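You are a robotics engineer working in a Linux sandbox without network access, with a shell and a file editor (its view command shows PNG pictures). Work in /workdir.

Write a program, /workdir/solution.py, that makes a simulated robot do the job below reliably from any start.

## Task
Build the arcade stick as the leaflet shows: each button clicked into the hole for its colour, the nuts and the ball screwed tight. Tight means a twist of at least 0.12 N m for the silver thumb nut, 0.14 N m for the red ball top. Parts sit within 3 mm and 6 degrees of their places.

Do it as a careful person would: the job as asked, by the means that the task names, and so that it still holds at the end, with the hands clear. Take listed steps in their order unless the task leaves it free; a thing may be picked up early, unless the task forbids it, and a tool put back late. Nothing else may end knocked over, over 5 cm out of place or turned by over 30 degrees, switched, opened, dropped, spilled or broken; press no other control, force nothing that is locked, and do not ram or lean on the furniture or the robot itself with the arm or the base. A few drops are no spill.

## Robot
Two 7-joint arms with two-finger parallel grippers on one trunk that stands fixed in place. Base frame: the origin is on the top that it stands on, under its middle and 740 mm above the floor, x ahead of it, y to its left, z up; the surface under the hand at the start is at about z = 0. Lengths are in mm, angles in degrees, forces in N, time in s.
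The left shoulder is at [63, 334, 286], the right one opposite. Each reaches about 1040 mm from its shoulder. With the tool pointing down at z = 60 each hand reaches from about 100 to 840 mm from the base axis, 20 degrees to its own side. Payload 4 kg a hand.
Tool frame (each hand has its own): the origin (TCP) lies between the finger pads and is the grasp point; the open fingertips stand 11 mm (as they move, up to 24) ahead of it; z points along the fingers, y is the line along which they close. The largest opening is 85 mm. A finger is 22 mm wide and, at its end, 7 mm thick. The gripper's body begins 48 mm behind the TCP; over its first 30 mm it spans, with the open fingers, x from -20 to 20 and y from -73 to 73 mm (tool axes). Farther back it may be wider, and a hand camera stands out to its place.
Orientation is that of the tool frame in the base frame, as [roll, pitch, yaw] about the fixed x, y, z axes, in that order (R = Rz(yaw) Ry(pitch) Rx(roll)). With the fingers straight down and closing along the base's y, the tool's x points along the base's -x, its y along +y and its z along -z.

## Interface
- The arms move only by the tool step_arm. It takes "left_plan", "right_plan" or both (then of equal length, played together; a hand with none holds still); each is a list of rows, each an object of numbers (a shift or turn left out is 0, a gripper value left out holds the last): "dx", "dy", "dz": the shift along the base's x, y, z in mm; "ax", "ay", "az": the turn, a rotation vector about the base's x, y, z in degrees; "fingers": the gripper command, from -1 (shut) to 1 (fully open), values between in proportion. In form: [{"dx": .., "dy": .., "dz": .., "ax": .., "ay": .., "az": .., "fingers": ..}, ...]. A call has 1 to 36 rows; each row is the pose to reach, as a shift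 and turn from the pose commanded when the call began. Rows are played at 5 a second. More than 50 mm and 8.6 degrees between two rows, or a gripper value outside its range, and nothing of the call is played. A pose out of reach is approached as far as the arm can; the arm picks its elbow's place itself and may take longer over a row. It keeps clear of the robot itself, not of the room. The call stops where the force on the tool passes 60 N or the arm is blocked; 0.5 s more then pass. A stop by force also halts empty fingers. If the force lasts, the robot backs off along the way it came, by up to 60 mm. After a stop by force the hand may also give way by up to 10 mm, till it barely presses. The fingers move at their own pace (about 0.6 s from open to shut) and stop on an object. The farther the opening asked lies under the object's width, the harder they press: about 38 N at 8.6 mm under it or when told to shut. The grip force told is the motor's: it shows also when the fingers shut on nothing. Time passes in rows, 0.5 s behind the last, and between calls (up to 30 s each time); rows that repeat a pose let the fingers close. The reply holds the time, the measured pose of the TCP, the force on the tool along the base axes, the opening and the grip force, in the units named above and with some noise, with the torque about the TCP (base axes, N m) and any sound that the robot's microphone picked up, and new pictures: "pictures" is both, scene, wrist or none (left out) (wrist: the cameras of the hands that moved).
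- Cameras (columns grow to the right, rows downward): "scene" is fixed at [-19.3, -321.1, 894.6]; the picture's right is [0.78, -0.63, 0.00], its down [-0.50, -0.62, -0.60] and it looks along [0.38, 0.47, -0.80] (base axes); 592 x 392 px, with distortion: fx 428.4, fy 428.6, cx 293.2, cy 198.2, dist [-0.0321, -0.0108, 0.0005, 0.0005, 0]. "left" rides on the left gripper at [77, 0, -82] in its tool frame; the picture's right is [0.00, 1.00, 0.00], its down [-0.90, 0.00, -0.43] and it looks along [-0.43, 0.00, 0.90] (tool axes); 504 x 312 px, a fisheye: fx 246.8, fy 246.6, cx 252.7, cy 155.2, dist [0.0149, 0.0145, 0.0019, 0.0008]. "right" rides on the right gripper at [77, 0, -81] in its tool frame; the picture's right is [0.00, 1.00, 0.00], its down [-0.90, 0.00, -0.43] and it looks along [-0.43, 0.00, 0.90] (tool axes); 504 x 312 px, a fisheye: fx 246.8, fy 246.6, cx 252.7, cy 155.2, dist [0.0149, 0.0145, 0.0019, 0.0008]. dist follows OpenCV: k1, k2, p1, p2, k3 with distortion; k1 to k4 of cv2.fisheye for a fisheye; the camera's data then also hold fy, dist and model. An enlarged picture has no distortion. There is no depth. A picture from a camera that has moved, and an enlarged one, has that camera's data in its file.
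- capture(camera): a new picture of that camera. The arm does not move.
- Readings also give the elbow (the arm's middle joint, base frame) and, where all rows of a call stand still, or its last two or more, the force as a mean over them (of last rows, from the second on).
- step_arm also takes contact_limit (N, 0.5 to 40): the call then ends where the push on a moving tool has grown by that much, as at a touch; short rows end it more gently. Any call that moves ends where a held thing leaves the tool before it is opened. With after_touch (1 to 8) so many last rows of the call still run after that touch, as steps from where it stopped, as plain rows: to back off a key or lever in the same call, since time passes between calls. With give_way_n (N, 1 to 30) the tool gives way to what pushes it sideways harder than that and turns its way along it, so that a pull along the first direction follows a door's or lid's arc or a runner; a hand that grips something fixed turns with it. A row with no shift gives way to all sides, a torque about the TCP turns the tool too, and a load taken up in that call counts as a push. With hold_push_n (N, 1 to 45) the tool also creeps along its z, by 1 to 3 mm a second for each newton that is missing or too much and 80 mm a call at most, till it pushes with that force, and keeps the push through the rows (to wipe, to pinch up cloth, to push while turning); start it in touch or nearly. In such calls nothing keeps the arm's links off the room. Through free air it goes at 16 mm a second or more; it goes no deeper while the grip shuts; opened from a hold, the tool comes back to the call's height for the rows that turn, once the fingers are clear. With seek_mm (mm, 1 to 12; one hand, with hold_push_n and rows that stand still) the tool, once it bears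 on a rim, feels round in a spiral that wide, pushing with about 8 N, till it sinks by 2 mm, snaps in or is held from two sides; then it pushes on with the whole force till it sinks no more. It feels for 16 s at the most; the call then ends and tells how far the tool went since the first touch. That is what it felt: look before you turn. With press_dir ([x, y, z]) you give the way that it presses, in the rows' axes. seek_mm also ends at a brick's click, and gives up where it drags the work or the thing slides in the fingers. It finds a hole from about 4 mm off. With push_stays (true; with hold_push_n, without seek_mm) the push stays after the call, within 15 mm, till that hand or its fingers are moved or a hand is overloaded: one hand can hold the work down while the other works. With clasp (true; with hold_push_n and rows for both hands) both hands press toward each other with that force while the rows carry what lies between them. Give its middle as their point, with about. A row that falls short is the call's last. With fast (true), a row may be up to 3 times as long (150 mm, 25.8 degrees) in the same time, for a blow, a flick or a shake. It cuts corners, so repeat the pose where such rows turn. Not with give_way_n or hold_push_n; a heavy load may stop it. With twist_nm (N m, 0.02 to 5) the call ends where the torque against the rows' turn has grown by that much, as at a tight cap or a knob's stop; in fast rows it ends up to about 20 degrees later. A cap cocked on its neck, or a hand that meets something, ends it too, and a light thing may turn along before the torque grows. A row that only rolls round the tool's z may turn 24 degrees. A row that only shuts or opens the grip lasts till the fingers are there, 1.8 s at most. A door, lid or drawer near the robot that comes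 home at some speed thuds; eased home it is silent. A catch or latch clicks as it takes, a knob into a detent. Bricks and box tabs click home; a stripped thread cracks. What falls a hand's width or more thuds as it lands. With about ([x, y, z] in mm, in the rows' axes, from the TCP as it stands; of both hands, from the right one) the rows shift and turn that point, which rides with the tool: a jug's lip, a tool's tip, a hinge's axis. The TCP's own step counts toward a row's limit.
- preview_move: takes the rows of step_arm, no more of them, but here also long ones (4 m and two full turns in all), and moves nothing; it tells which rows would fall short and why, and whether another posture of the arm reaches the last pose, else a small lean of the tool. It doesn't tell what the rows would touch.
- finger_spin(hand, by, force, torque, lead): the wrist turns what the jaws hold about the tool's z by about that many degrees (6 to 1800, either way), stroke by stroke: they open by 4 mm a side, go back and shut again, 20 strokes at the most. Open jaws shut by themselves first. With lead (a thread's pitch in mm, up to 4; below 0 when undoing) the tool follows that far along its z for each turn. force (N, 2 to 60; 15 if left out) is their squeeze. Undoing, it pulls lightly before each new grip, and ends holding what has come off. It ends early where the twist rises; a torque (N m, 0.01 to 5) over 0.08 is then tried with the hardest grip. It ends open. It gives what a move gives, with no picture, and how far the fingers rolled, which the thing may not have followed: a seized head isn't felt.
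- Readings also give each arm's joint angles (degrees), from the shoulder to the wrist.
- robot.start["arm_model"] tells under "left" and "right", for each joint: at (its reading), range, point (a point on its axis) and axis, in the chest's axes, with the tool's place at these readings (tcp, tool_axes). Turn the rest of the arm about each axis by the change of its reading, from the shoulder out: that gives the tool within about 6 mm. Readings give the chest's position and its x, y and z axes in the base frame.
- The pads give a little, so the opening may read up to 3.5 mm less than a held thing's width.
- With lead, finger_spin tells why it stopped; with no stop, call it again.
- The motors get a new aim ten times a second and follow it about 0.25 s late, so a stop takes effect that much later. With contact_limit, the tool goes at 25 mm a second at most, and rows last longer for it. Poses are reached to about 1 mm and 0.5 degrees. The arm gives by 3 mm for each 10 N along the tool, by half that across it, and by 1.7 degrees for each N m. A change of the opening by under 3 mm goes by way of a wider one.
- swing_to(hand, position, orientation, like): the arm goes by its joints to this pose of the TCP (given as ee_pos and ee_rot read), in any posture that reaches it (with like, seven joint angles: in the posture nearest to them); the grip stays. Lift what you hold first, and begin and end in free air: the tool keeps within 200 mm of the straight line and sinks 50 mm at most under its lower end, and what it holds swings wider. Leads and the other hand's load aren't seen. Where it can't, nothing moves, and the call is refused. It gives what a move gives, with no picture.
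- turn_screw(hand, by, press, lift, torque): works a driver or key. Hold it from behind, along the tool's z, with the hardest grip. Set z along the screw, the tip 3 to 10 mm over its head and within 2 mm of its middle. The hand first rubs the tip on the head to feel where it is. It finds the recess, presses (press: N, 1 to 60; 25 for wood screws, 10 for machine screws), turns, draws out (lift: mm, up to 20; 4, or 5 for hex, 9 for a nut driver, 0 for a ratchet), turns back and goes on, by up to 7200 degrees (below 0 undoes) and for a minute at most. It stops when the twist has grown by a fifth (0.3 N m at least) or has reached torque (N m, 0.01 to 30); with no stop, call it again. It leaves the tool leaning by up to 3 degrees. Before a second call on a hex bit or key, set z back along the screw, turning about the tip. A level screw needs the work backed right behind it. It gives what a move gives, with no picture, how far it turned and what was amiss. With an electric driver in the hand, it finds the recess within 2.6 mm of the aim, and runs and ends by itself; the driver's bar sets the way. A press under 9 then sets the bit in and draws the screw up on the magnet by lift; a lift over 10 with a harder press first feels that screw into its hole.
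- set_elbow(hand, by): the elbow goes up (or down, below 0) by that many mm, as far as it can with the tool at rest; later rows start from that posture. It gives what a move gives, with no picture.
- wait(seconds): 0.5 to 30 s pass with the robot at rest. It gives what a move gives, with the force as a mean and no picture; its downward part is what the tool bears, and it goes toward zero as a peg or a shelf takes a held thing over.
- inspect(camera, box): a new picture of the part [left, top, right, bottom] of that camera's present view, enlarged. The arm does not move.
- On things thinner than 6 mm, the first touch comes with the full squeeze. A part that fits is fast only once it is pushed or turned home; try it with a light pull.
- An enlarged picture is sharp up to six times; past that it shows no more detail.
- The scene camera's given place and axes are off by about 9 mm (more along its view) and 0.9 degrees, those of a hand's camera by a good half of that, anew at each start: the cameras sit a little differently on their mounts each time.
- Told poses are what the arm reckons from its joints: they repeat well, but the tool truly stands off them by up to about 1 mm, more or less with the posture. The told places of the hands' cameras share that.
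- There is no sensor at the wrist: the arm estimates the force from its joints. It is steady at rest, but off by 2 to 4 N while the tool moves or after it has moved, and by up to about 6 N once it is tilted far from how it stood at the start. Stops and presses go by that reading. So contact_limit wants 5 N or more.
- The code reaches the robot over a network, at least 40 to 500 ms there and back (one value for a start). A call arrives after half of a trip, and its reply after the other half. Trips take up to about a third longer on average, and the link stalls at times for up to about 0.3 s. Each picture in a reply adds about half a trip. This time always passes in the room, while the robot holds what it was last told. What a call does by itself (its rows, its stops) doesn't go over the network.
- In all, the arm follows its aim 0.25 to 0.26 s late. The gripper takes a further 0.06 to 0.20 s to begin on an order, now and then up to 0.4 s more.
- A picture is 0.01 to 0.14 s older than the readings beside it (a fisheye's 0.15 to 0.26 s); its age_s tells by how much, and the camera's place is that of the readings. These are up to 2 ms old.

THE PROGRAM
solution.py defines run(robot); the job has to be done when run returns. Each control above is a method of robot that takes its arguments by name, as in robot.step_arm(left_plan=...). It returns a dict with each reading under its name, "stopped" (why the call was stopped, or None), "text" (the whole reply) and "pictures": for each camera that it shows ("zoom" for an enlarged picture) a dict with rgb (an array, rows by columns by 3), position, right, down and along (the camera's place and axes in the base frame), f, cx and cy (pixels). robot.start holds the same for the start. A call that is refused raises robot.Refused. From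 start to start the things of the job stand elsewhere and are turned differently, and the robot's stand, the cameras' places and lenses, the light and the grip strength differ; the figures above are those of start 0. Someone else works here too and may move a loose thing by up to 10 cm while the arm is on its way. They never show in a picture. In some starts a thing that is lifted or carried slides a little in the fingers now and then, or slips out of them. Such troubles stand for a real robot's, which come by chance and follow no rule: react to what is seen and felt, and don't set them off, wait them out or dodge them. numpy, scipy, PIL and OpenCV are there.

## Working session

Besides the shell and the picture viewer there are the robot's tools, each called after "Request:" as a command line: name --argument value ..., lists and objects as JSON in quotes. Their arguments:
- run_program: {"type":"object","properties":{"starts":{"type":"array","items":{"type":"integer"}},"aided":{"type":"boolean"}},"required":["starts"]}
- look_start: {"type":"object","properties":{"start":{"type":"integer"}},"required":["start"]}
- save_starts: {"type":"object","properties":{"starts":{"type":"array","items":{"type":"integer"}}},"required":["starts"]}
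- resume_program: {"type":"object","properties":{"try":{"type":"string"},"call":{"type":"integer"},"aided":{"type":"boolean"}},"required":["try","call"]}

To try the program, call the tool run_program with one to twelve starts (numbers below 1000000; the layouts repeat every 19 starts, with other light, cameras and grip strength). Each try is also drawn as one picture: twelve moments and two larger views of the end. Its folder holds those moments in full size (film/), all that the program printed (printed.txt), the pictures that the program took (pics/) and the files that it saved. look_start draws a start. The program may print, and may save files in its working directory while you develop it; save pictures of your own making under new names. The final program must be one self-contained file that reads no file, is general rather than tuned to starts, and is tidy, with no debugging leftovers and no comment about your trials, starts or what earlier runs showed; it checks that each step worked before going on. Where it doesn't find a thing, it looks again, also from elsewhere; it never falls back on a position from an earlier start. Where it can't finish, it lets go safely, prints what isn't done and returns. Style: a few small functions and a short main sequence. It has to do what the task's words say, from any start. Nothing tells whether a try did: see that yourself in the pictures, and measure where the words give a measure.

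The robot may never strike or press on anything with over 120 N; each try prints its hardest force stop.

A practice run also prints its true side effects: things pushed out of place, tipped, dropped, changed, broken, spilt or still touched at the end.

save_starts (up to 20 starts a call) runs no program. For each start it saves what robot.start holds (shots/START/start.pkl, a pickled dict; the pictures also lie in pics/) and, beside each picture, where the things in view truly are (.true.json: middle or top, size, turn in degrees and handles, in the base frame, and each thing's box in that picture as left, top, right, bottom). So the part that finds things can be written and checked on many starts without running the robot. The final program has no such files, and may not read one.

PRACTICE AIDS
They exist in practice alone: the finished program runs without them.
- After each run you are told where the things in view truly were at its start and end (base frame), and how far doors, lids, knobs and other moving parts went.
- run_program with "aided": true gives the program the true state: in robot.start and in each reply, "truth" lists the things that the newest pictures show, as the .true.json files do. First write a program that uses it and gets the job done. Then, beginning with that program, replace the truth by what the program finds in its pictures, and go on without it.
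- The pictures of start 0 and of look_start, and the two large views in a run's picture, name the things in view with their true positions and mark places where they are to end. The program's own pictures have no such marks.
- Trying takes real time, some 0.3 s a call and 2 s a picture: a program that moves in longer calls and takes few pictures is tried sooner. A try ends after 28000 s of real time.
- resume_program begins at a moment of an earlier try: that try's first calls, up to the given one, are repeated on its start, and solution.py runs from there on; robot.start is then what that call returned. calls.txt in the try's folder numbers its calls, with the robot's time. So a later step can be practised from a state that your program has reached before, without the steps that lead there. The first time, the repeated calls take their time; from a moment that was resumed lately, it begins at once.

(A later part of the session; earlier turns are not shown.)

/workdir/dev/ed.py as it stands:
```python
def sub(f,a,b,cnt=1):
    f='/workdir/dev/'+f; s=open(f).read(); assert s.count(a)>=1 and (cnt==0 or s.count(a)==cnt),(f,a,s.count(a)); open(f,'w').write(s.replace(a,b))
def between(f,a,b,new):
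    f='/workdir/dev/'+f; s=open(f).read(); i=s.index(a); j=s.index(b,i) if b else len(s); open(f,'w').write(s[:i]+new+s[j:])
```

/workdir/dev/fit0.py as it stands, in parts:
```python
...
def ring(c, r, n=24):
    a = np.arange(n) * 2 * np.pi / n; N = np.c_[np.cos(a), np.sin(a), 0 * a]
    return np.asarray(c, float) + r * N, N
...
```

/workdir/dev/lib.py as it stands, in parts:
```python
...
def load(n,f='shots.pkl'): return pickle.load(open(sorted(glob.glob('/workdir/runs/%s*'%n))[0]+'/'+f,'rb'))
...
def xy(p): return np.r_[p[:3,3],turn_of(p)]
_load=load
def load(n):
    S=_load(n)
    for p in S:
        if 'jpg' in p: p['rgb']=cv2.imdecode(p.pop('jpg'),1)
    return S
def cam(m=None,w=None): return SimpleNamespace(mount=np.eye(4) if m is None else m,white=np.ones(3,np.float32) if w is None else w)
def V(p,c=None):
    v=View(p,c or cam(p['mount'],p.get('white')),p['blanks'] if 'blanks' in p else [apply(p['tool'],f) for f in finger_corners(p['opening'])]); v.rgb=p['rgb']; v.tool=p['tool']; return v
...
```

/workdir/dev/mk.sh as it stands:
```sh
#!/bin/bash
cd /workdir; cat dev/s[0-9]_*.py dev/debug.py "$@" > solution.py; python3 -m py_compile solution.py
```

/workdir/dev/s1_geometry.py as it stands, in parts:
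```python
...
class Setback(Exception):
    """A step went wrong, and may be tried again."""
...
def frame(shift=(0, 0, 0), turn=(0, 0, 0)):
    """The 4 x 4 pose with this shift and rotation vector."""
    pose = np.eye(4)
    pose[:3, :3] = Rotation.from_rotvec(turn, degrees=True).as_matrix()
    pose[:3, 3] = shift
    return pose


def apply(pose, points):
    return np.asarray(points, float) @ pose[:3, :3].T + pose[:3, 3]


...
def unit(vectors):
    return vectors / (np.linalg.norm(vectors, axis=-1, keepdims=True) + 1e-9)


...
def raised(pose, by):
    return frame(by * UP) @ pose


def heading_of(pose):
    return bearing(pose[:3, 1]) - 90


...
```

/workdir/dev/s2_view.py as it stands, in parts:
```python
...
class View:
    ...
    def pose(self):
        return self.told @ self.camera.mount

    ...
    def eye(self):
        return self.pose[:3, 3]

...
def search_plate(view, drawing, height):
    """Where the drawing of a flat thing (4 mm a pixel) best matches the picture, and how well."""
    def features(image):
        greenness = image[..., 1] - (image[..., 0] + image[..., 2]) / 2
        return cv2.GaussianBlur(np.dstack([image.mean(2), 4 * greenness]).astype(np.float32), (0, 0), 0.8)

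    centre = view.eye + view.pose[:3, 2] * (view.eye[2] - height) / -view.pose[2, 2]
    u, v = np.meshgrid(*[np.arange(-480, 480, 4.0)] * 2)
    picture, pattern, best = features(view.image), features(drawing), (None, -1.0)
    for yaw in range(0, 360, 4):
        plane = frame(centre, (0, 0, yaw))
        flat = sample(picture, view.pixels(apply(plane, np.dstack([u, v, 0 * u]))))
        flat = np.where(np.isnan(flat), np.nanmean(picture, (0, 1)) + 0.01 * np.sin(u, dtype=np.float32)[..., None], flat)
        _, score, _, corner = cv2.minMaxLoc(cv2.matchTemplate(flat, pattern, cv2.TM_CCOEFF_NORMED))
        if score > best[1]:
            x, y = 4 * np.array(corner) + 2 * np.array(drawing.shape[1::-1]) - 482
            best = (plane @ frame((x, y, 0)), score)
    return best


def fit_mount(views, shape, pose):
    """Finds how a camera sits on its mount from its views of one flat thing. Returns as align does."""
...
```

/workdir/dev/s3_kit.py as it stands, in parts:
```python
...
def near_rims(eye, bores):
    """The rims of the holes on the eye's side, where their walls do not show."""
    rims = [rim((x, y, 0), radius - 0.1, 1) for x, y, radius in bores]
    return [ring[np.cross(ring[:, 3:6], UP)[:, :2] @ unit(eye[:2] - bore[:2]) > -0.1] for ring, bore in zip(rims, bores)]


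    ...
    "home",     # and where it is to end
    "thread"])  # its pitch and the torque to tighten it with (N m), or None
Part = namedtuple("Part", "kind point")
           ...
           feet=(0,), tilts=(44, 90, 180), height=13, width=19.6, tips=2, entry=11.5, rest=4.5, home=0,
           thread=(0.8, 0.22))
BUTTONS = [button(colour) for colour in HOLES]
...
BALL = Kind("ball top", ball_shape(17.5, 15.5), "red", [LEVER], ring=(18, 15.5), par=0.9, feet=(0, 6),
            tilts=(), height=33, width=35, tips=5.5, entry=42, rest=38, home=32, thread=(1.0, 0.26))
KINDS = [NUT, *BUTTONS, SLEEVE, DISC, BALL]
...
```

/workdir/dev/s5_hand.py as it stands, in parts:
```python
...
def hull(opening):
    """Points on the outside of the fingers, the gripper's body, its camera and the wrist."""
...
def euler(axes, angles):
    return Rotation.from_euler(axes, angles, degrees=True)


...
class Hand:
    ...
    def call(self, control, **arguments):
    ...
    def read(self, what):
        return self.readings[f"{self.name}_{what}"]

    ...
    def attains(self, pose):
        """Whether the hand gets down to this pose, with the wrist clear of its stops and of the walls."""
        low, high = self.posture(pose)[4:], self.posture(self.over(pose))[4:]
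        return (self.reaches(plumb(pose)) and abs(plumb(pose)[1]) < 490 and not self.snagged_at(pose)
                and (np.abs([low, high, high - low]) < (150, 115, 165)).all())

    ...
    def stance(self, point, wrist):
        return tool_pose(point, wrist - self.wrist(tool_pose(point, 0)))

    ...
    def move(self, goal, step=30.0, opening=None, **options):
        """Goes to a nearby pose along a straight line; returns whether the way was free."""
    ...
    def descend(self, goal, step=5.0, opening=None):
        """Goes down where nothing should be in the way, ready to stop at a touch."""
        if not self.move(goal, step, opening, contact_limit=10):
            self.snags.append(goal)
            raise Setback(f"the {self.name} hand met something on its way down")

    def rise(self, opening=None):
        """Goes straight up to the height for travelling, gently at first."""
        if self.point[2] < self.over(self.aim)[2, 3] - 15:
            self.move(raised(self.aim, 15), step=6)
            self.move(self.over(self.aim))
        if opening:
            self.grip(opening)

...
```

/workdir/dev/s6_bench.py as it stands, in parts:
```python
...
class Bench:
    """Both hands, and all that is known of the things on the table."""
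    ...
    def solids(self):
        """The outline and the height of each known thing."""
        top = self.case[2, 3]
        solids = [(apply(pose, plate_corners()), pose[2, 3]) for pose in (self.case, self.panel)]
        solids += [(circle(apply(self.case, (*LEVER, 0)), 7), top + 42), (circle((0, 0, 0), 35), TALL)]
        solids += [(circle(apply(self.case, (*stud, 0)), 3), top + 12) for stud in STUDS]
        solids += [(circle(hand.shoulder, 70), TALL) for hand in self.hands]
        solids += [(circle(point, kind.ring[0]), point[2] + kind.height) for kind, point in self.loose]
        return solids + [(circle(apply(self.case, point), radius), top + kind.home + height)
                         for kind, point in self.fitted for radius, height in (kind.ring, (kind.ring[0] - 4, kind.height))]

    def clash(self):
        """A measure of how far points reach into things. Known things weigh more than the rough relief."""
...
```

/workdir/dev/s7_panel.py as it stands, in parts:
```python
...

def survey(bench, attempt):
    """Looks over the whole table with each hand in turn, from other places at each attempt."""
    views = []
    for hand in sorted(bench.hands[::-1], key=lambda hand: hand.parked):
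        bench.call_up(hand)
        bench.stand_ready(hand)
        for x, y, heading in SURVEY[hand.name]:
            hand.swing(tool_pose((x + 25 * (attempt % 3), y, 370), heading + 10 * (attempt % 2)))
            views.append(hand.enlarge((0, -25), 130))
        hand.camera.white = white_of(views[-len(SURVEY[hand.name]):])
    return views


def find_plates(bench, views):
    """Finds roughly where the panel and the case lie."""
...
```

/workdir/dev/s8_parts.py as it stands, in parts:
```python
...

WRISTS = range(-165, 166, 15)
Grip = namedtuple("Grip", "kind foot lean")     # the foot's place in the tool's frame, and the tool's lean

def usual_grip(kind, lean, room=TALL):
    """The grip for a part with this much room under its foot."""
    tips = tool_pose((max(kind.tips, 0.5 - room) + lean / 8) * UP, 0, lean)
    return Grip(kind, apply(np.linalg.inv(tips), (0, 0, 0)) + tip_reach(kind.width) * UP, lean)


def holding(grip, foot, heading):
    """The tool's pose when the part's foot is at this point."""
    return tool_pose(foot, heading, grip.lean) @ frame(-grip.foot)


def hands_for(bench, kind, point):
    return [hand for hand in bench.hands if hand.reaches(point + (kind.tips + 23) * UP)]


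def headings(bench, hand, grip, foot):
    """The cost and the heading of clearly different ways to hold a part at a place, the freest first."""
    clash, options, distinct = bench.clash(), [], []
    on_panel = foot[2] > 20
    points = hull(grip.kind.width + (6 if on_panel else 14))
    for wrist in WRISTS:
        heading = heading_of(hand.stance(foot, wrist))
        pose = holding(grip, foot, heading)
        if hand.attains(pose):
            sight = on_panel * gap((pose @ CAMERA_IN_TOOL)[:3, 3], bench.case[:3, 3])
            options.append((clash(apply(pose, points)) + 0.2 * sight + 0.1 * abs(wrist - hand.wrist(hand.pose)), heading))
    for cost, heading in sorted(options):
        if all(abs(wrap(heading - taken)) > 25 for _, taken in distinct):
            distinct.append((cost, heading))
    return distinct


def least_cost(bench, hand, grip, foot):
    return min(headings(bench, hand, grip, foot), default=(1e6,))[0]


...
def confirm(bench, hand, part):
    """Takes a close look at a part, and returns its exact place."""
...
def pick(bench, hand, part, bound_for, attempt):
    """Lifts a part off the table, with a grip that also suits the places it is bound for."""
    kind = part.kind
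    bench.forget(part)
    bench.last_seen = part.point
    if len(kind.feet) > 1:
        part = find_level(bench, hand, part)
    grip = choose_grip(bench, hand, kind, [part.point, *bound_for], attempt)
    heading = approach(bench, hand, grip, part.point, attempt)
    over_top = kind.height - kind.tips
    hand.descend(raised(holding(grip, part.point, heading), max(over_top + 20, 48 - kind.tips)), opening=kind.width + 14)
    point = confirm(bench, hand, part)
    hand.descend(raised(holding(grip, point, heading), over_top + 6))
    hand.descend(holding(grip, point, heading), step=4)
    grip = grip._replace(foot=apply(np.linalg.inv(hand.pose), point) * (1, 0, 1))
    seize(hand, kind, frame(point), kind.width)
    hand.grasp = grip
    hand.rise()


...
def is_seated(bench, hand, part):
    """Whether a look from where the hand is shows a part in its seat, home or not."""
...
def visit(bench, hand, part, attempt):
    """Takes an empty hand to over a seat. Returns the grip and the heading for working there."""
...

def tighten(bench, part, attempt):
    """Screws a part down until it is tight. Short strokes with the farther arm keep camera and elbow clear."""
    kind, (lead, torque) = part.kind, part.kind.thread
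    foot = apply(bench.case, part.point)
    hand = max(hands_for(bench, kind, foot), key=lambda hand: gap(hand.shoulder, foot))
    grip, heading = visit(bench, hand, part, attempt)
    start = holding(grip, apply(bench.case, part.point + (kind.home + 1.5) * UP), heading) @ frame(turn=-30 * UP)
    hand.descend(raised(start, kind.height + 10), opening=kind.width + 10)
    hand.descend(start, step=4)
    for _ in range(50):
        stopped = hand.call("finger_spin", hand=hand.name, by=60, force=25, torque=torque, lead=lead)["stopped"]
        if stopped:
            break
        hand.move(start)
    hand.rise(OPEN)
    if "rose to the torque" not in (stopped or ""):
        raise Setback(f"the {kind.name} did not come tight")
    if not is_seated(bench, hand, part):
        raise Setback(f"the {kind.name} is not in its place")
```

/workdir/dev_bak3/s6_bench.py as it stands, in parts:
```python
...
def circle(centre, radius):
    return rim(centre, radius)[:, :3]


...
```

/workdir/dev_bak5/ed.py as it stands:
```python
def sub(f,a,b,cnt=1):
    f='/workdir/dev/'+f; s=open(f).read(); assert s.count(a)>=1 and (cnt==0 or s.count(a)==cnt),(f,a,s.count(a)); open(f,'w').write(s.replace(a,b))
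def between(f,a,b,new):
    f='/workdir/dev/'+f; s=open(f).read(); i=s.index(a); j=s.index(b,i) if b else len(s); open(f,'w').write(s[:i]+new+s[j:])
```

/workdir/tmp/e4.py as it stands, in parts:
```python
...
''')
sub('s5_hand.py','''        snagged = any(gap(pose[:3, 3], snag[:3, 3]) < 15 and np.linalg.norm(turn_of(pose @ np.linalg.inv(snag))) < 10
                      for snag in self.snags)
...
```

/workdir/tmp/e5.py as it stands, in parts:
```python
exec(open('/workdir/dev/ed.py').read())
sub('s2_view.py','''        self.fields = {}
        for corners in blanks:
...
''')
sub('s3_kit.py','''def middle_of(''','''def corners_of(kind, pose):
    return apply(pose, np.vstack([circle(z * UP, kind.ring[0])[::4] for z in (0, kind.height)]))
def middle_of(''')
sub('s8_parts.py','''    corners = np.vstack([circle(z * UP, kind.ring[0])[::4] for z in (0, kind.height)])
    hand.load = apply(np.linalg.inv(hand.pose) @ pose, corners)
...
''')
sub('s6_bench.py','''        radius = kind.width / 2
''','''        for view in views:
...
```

View /workdir/tmp/a.png

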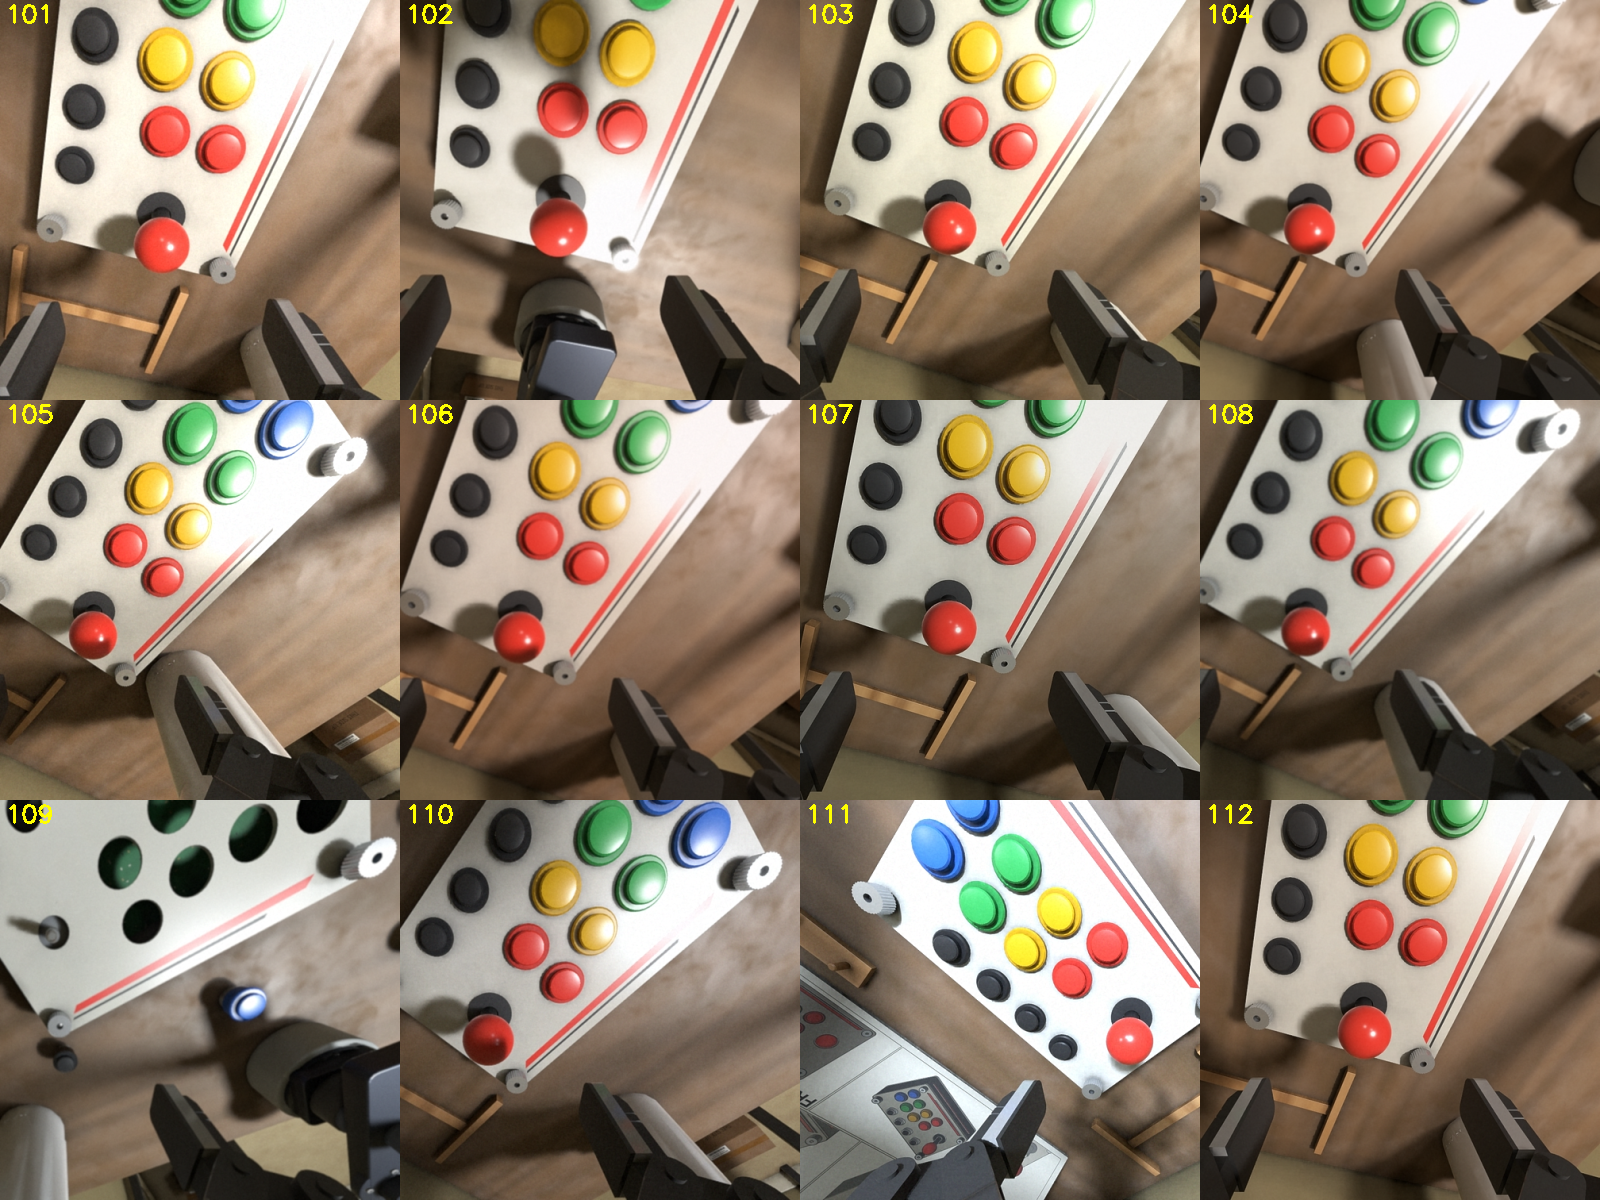

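```bash
cd /workdir && cp -r dev dev_bak6 && python3 - <<'E'
exec(open('dev/ed.py').read())
sub('s3_kit.py', '"thread"])  # its pitch and the torque to tighten it with (N m), or None', '"thread"])  # its pitch, and the torques (N m) at which it is safely tight and at which it is firm; or None')
sub('s3_kit.py', 'thread=(0.8, 0.22))', 'thread=(0.8, 0.14, 0.22))')
sub('s3_kit.py', 'thread=(1.0, 0.26))', 'thread=(1.0, 0.18, 0.26))')
sub('s8_parts.py', 'WRISTS = range(-165, 166, 15)\n', '')
sub('s8_parts.py', '''    for wrist in WRISTS:
''', '''    limit = 120 if on_panel and grip.kind.thread else 165     # screwing takes room to turn the wrist
    for wrist in range(-limit, limit + 1, 15):
''')
s=open('dev/s8_parts.py').read()
s=s[:s.index('def tighten(')]+'''def screw_down(hand, start, lead, tight, firm):
    """Turns a part in short strokes from a pose until it is firm.

    A weak grip slips before that. The part then has all the twist that the fingers can give, and must prove tight.
    """
    def stroke(torque):
        hand.move(start)
        stopped = hand.call("finger_spin", hand=hand.name, by=60, force=25, torque=torque, lead=lead)["stopped"]
        if stopped and "rose to the torque" not in stopped:
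            raise Setback(stopped)
        return bool(stopped)

    return any(stroke(tight) and (stroke(firm) or stroke(tight)) for _ in range(50))


def tighten(bench, part, attempt):
    """Screws a part tight. The arm that is farther away does it, as its elbow stays clear."""
    kind, foot = part.kind, apply(bench.case, part.point)
    hand = max(hands_for(bench, kind, foot), key=lambda hand: gap(hand.shoulder, foot))
    grip, heading = visit(bench, hand, part, attempt)
    start = holding(grip, apply(bench.case, part.point + (kind.home + 1.5) * UP), heading) @ frame(turn=-30 * UP)
    hand.descend(raised(start, kind.height + 10), opening=kind.width + 10)
    hand.descend(start, step=4)
    if not screw_down(hand, start, *kind.thread):
        raise Setback(f"the {kind.name} did not come tight")
    hand.rise(OPEN)
    if not is_seated(bench, hand, part):
        raise Setback(f"the {kind.name} is not in its place")
'''
open('dev/s8_parts.py','w').write(s)
E
dev/mk.sh; cat dev/s[0-9]_*.py | awk 'length>120{print FILENAME":"NR": "length}' | head -30; grep -n "Bench(\|SimpleNamespace(start\|ck.pkl" tmp/*.py | head
```

```text
-:292: 122
-:344: 121
-:683: 124
-:883: 123
-:892: 124
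-:969: 122
-:1157: 122
-:1233: 121
tmp/sol_026.py:1525:    bench = Bench(robot)
tmp/sol_026.py:1639:    _pk.dump(_SHOTS, open('shots.pkl', 'wb')); _pk.dump(_CK, open('ck.pkl', 'wb')); log('real', _tm.time() - t0, 'cpu', _tm.process_time())
tmp/sv.py:4:    S=load(run); L=open(glob.glob('/workdir/runs/%s*'%run)[0]+'/log.txt').read(); CK=_load(run,'ck.pkl'); c=CK[min(CK)]
tmp/t11.py:4:    S=load(run); CK=_load(run,'ck.pkl'); out=[]
tmp/t41.py:2:s=pickle.load(open('/workdir/shots/0/start.pkl','rb')); b=Bench(SimpleNamespace(start=s))
tmp/t7.py:3:rb=SimpleNamespace(start=st)
```

```bash
cd /workdir && cat > tmp/t70.py <<'E'
exec(open('/workdir/dev/lib.py').read())
s=pickle.load(open('/workdir/shots/0/start.pkl','rb'))
K={k.name:k for k in KINDS}
seen=set()
for d in sorted(glob.glob('/workdir/runs/026_*'))+sorted(glob.glob('/workdir/runs/02[0-2]_*')):
    lay=int(d.split('start')[1])%19
    if lay in seen: continue
    try: CK=pickle.load(open(d+'/ck.pkl','rb'))
    except Exception: continue
    if not CK: continue
    seen.add(lay); c=CK[min(CK)]
    b=Bench(SimpleNamespace(start=s)); b.case=b.panel=c['case']; b.relief=cv2.imdecode(np.frombuffer(c['relief'],np.uint8),-1).astype(np.float32)
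    b.loose=[Part(K[n],p) for n,p in c['loose'] if n in K]
    out=[]
    for kind in (NUT,BALL):
        for seat in kind.seats:
            foot=apply(b.case,(*seat,kind.rest))
            for h in hands_for(b,kind,foot):
                r=[min(least_cost(b,h,usual_grip(k,l),foot)+6*l for l in (0,12)) for k in (kind._replace(thread=None),kind)]
                out.append('%s%d%s'%(h.name[0],r[0],'' if r[1]-r[0]<8 else '->%d'%r[1]))
            out.append('|')
    print(lay,' '.join(out))
E
python3 tmp/t70.py; cat dev/s[0-9]_*.py | awk 'length>120{print NR": "$0}'
```

```text
6 r27->37 | l32 r14->24 | l22->101 r33 | l12->26 r18 | l22 r15->24 |
7 l120->191 r117 | r31 | l16->32 r15 | l34 r11 | l10 r23 |
8 r28->37 | l34 r14->25 | l16 r26 | l14->23 r18 | l24 r15->25 |
9 r27->37 | l37 r14->24 | l35 r46 | l16->26 r18 | l22 r15->24 |
10 r176 | l32 r12->22 | l15 r27 | l14->24 r19 | r13->37 |
11 r28->37 | l30->38 r14->25 | l16 r26 | l11->24 r18 | l24 r15->25 |
12 r28->37 | l34 r14->25 | l17->32 r26 | l11->23 r18 | l24 r15->25 |
13 r39 | l33 r13->23 | l16 r26 | l23 r26 | r14->24 |
14 r27->37 | l37 r14->24 | l15->76 r27 | l16->26 r18 | l22 r15->24 |
15 r25->37 | l27->37 | l17 r26 | l13 r18 | l27 r15->24 |
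16 r28->37 | l30->38 r14->25 | l61 r72 | l14->24 r17 | l24 r16->25 |
17 r27->37 | l32 r14->24 | l15 r26 | l12->26 r18 | l22 r15->24 |
0 r27->36 | l30 r13->24 | l15 r26 | l15->25 r18 | l24 r14->24 |
1 l30 r28->38 | l36 r15->25 | l16 r25 | l15->25 r17 | l24 r16->25 |
2 l16 r30 | r105 | l14->30 r16 | l31->40 r11 | r23 |
3 r29->38 | l30 r15->25 | l16 r25 | l11->24 r17 | l24 r16->25 |
4 r28->37 | l35 r14->24 | l31->61 r41 | l14->24 r18 | l24 r15->25 |
5 r27->37 | l27->37 | l21->41 r29 | l12->21 r18 | l27 r15->24 |
18 r39 | l33 r12->23 | l16 r26 | l11->23 r18 | l25 r12->24 |
292:         flat = np.where(np.isnan(flat), np.nanmean(picture, (0, 1)) + 0.01 * np.sin(u, dtype=np.float32)[..., None], flat)
344:     return [ring[np.cross(ring[:, 3:6], UP)[:, :2] @ unit(eye[:2] - bore[:2]) > -0.1] for ring, bore in zip(rims, bores)]
683:         rest = (euler("ZY", (azimuth, pitch)) * euler("ZY", elbow)).inv() * Rotation.from_matrix(pose[:3, :3] * (-1, -1, 1))
883:                          for kind, point in self.fitted for radius, height in (kind.ring, (kind.ring[0] - 4, kind.height))]
892:         maps = [cv2.GaussianBlur(cv2.dilate(heights, margin), (0, 0), blur) for heights, blur in ((known, 1.5), (other, 4))]
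969: SURVEY = {"right": [(480, -20, -90), (270, -20, -90), (250, 50, 180), (250, -130, 180), (330, -170, 90), (520, -170, 90)],
1157:             options.append((clash(apply(pose, points)) + 0.2 * sight + 0.1 * abs(wrist - hand.wrist(hand.pose)), heading))
1233:     hand.descend(raised(holding(grip, part.point, heading), max(over_top + 20, 48 - kind.tips)), opening=kind.width + 14)
```

```bash
cd /workdir && cat > tmp/t71.py <<'E'
exec(open('/workdir/dev/lib.py').read())
s=pickle.load(open('/workdir/shots/0/start.pkl','rb'))
K={k.name:k for k in KINDS}
for run,si,hi in (('026_start102',0,0),('026_start105',0,1),('026_start101',2,0)):
    CK=_load(run,'ck.pkl'); c=CK[min(CK)]
    b=Bench(SimpleNamespace(start=s)); b.case=b.panel=c['case']; b.relief=cv2.imdecode(np.frombuffer(c['relief'],np.uint8),-1).astype(np.float32)
    b.loose=[Part(K[n],p) for n,p in c['loose'] if n in K]
    foot=apply(b.case,(*STUDS[si],4.5)); h=b.hands[hi]; print(run,foot,h.name); clash=b.clash()
    for lean in (0,12):
        g=usual_grip(NUT,lean); out=[]
        for w in range(-165,166,15):
            hd=heading_of(h.stance(foot,w)); p=holding(g,foot,hd)
            if h.attains(p): out.append('%d:%d/%d'%(w,clash(apply(p,hull(25.6))),max(clash(apply(p@frame(turn=t*UP),hull(29.6))) for t in (-30,-15,15,30))))
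        print(' lean',lean,' '.join(out))
E
python3 tmp/t71.py
```

```text
026_start102 [126.47 -21.17  56.5 ] left
 lean 0 -150:481/630 -135:585/705 -120:616/705 -105:696/630 -90:600/705 -75:462/705 -60:441/590 -45:438/495 -30:375/540 -15:480/540 0:510/500 15:465/540 30:500/540 45:480/500 60:421/500 75:456/495 90:420/465 105:342/465 120:321/410 135:303/375 150:240/450
 lean 12 -165:368/495 -150:480/732 -135:780/1110 -120:1095/1144 -105:1187/1065 -90:922/1200 -75:717/945 -60:684/771 -45:594/645 -30:585/625 -15:555/630 0:630/585 15:540/540 30:495/503 45:390/472 60:330/365 75:307/345 90:270/330 105:160/255 120:106/240 135:33/169 150:45/195 165:150/270
026_start105 [155.59 338.76  56.5 ] right
 lean 0 -150:1924/2340 -135:1635/2340 -120:1545/1980 -105:1084/1653 -90:752/1545 -75:900/1155 -60:765/1654 -45:1155/1804 -30:1561/2026 -15:1711/2340 0:2017/2340 15:2271/2040 30:1984/2340 45:1815/2340 60:1950/2040 75:1714/1950 90:1412/1950 105:1575/1713 120:1425/1984 135:1615/1984 150:1891/2086
 lean 12 -165:1913/2049 -150:1438/1785 -135:930/1641 -120:660/1350 -105:120/930 -90:60/600 -75:60/360 -60:60/660 60:2460/2490 75:2355/2842 90:2280/2565 105:2190/2624 120:2392/2654 135:2281/2701 150:2527/2459 165:2235/2323
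026_start101 [200.78 -18.19  56.5 ] left
 lean 0 -150:30/156 -135:90/222 -120:154/270 -105:222/270 -90:264/225 -75:210/270 -60:188/270 -45:166/225 -30:88/180 -15:43/180 0:90/88 15:75/90 30:60/126 45:90/177 60:124/240 75:177/240 90:234/177 105:150/240 120:128/240 135:76/165 150:15/112 165:4/90
 lean 12 -165:30/45 -150:45/146 -135:99/225 -120:159/346 -105:360/360 -90:375/411 -75:450/444 -60:360/406 -45:315/315 -30:195/270 -15:195/270 0:227/277 15:195/232 30:105/165 45:90/187 60:182/189 75:225/225 90:210/184 105:150/215 120:91/196 135:0/123 150:0/90 165:0/0
```

```bash
cd /workdir && python3 - <<'E'
exec(open('dev/ed.py').read())
sub('s8_parts.py','limit = 120 if on_panel','limit = 135 if on_panel')
sub('s2_view.py','''        flat = np.where(np.isnan(flat), np.nanmean(picture, (0, 1)) + 0.01 * np.sin(u, dtype=np.float32)[..., None], flat)
''','''        flat = np.where(np.isnan(flat), filler, flat)
''')
sub('s2_view.py','''    for yaw in range(0, 360, 4):
        plane''','''    filler = np.nanmean(picture, (0, 1)) + 0.01 * np.sin(u, dtype=np.float32)[..., None]
    for yaw in range(0, 360, 4):
        plane''')
sub('s3_kit.py','''    rims = [rim((x, y, 0), radius - 0.1, 1) for x, y, radius in bores]
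    return [ring[np.cross(ring[:, 3:6], UP)[:, :2] @ unit(eye[:2] - bore[:2]) > -0.1] for ring, bore in zip(rims, bores)]
''','''    rims = [(rim((x, y, 0), radius - 0.1, 1), unit(eye[:2] - (x, y))) for x, y, radius in bores]
    return [ring[np.cross(ring[:, 3:6], UP)[:, :2] @ to_eye > -0.1] for ring, to_eye in rims]
''')
sub('s5_hand.py','''        rest = (euler("ZY", (azimuth, pitch)) * euler("ZY", elbow)).inv() * Rotation.from_matrix(pose[:3, :3] * (-1, -1, 1))
''','''        arm = euler("ZY", (azimuth, pitch)) * euler("ZY", elbow)
        rest = arm.inv() * Rotation.from_matrix(pose[:3, :3] * (-1, -1, 1))
''')
sub('s6_bench.py','''        return solids + [(circle(apply(self.case, point), radius), top + kind.home + height)
                         for kind, point in self.fitted for radius, height in (kind.ring, (kind.ring[0] - 4, kind.height))]
''','''        return solids + [(circle(apply(self.case, point), radius), top + kind.home + height)
                         for kind, point in self.fitted
                         for radius, height in (kind.ring, (kind.ring[0] - 4, kind.height))]
''')
sub('s6_bench.py','''        maps = [cv2.GaussianBlur(cv2.dilate(heights, margin), (0, 0), blur) for heights, blur in ((known, 1.5), (other, 4))]
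''','''        maps = [cv2.GaussianBlur(cv2.dilate(heights, margin), (0, 0), blur)
                for heights, blur in ((known, 1.5), (other, 4))]
''')
between('s7_panel.py','SURVEY = {','\n\ndef survey(','''SURVEY = {  # x, y and heading of each view
    "right": [(480, -20, -90), (270, -20, -90), (250, 50, 180), (250, -130, 180), (330, -170, 90), (520, -170, 90)],
    "left": [(250, 130, 180), (260, -40, 180), (270, 60, 90), (480, 60, 90), (470, 300, 90), (260, 300, 90)]}
''')
sub('s8_parts.py','''            options.append((clash(apply(pose, points)) + 0.2 * sight + 0.1 * abs(wrist - hand.wrist(hand.pose)), heading))
''','''            cost = clash(apply(pose, points)) + 0.2 * sight + 0.1 * abs(wrist - hand.wrist(hand.pose))
            options.append((cost, heading))
''')
sub('s8_parts.py','''    over_top = kind.height - kind.tips
    hand.descend(raised(holding(grip, part.point, heading), max(over_top + 20, 48 - kind.tips)), opening=kind.width + 14)
    point = confirm(bench, hand, part)
    hand.descend(raised(holding(grip, point, heading), over_top + 6))
''','''    hover = max(kind.height + 20, 48) - kind.tips
    hand.descend(raised(holding(grip, part.point, heading), hover), opening=kind.width + 14)
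    point = confirm(bench, hand, part)
    hand.descend(raised(holding(grip, point, heading), kind.height - kind.tips + 6))
''')
E
cat dev/ed.py; sed -n 1,12p dev/s7_panel.py; dev/mk.sh; cat dev/s[0-9]_*.py | awk 'length>120{print NR": "$0}'; diff -r dev dev_bak6 | grep -c '^[<>]'
python3 - <<'E'
import ast,re,glob
src=''.join(open(f).read() for f in sorted(glob.glob('/workdir/dev/s[0-9]_*.py')))
t=ast.parse(src)
names=[n.name for n in ast.walk(t) if isinstance(n,(ast.FunctionDef,ast.ClassDef))]+[x.id for n in t.body if isinstance(n,ast.Assign) for y in n.targets for x in ast.walk(y) if isinstance(x,ast.Name)]
print('unused:',[n for n in names if len(re.findall(r'\b%s\b'%n,src))<2])
E
```

```text
def sub(f,a,b,cnt=1):
    f='/workdir/dev/'+f; s=open(f).read(); assert s.count(a)>=1 and (cnt==0 or s.count(a)==cnt),(f,a,s.count(a)); open(f,'w').write(s.replace(a,b))
def between(f,a,b,new):
    f='/workdir/dev/'+f; s=open(f).read(); i=s.index(a); j=s.index(b,i) if b else len(s); open(f,'w').write(s[:i]+new+s[j:])

# ---------------------------------------------------------------- the case and the panel

SURVEY = {  # x, y and heading of each view
    "right": [(480, -20, -90), (270, -20, -90), (250, 50, 180), (250, -130, 180), (330, -170, 90), (520, -170, 90)],
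    "left": [(250, 130, 180), (260, -40, 180), (270, 60, 90), (480, 60, 90), (470, 300, 90), (260, 300, 90)]}


def survey(bench, attempt):
    """Looks over the whole table with each hand in turn, from other places at each attempt."""
    views = []
    for hand in sorted(bench.hands[::-1], key=lambda hand: hand.parked):
69
unused: []
```

```bash
cd /workdir && cat > tmp/t72.py <<'E'
exec(open('/workdir/dev/lib.py').read())
S=load('026_start101'); vs=[V(p,cam()) for p in S[:12]]
b=SimpleNamespace(); find_plates(b,vs); print(xy(b.panel),xy(b.case))
vs=[V(p,None) for p in S[12:16]]; c=cam()
for v in vs: v.camera=c
r=fit_mount(vs,panel_shape,b.panel); print(xy(r[0]),r[1],xy(c.mount))
E
python3 tmp/t72.py; grep -m1 fit_mount runs/026_start101/log.txt; rm -f runs/02[3-5]_*/shots.pkl
```

```text
[303.01 337.59  18.     0.     0.     0.  ] [260.57  94.    52.     0.     0.   -88.  ]
[296.73 338.69  18.     0.     0.    -1.27] 0.9593220338983051 [ 2.14  3.12  9.52  0.11  0.52 -0.3 ]
    fit_mount calibrate<mount_panel [296.73 338.69  18.     0.     0.    -1.27] q0.96 mount [ 2.14  3.12  9.52  0.11  0.52 -0.3 ]
```

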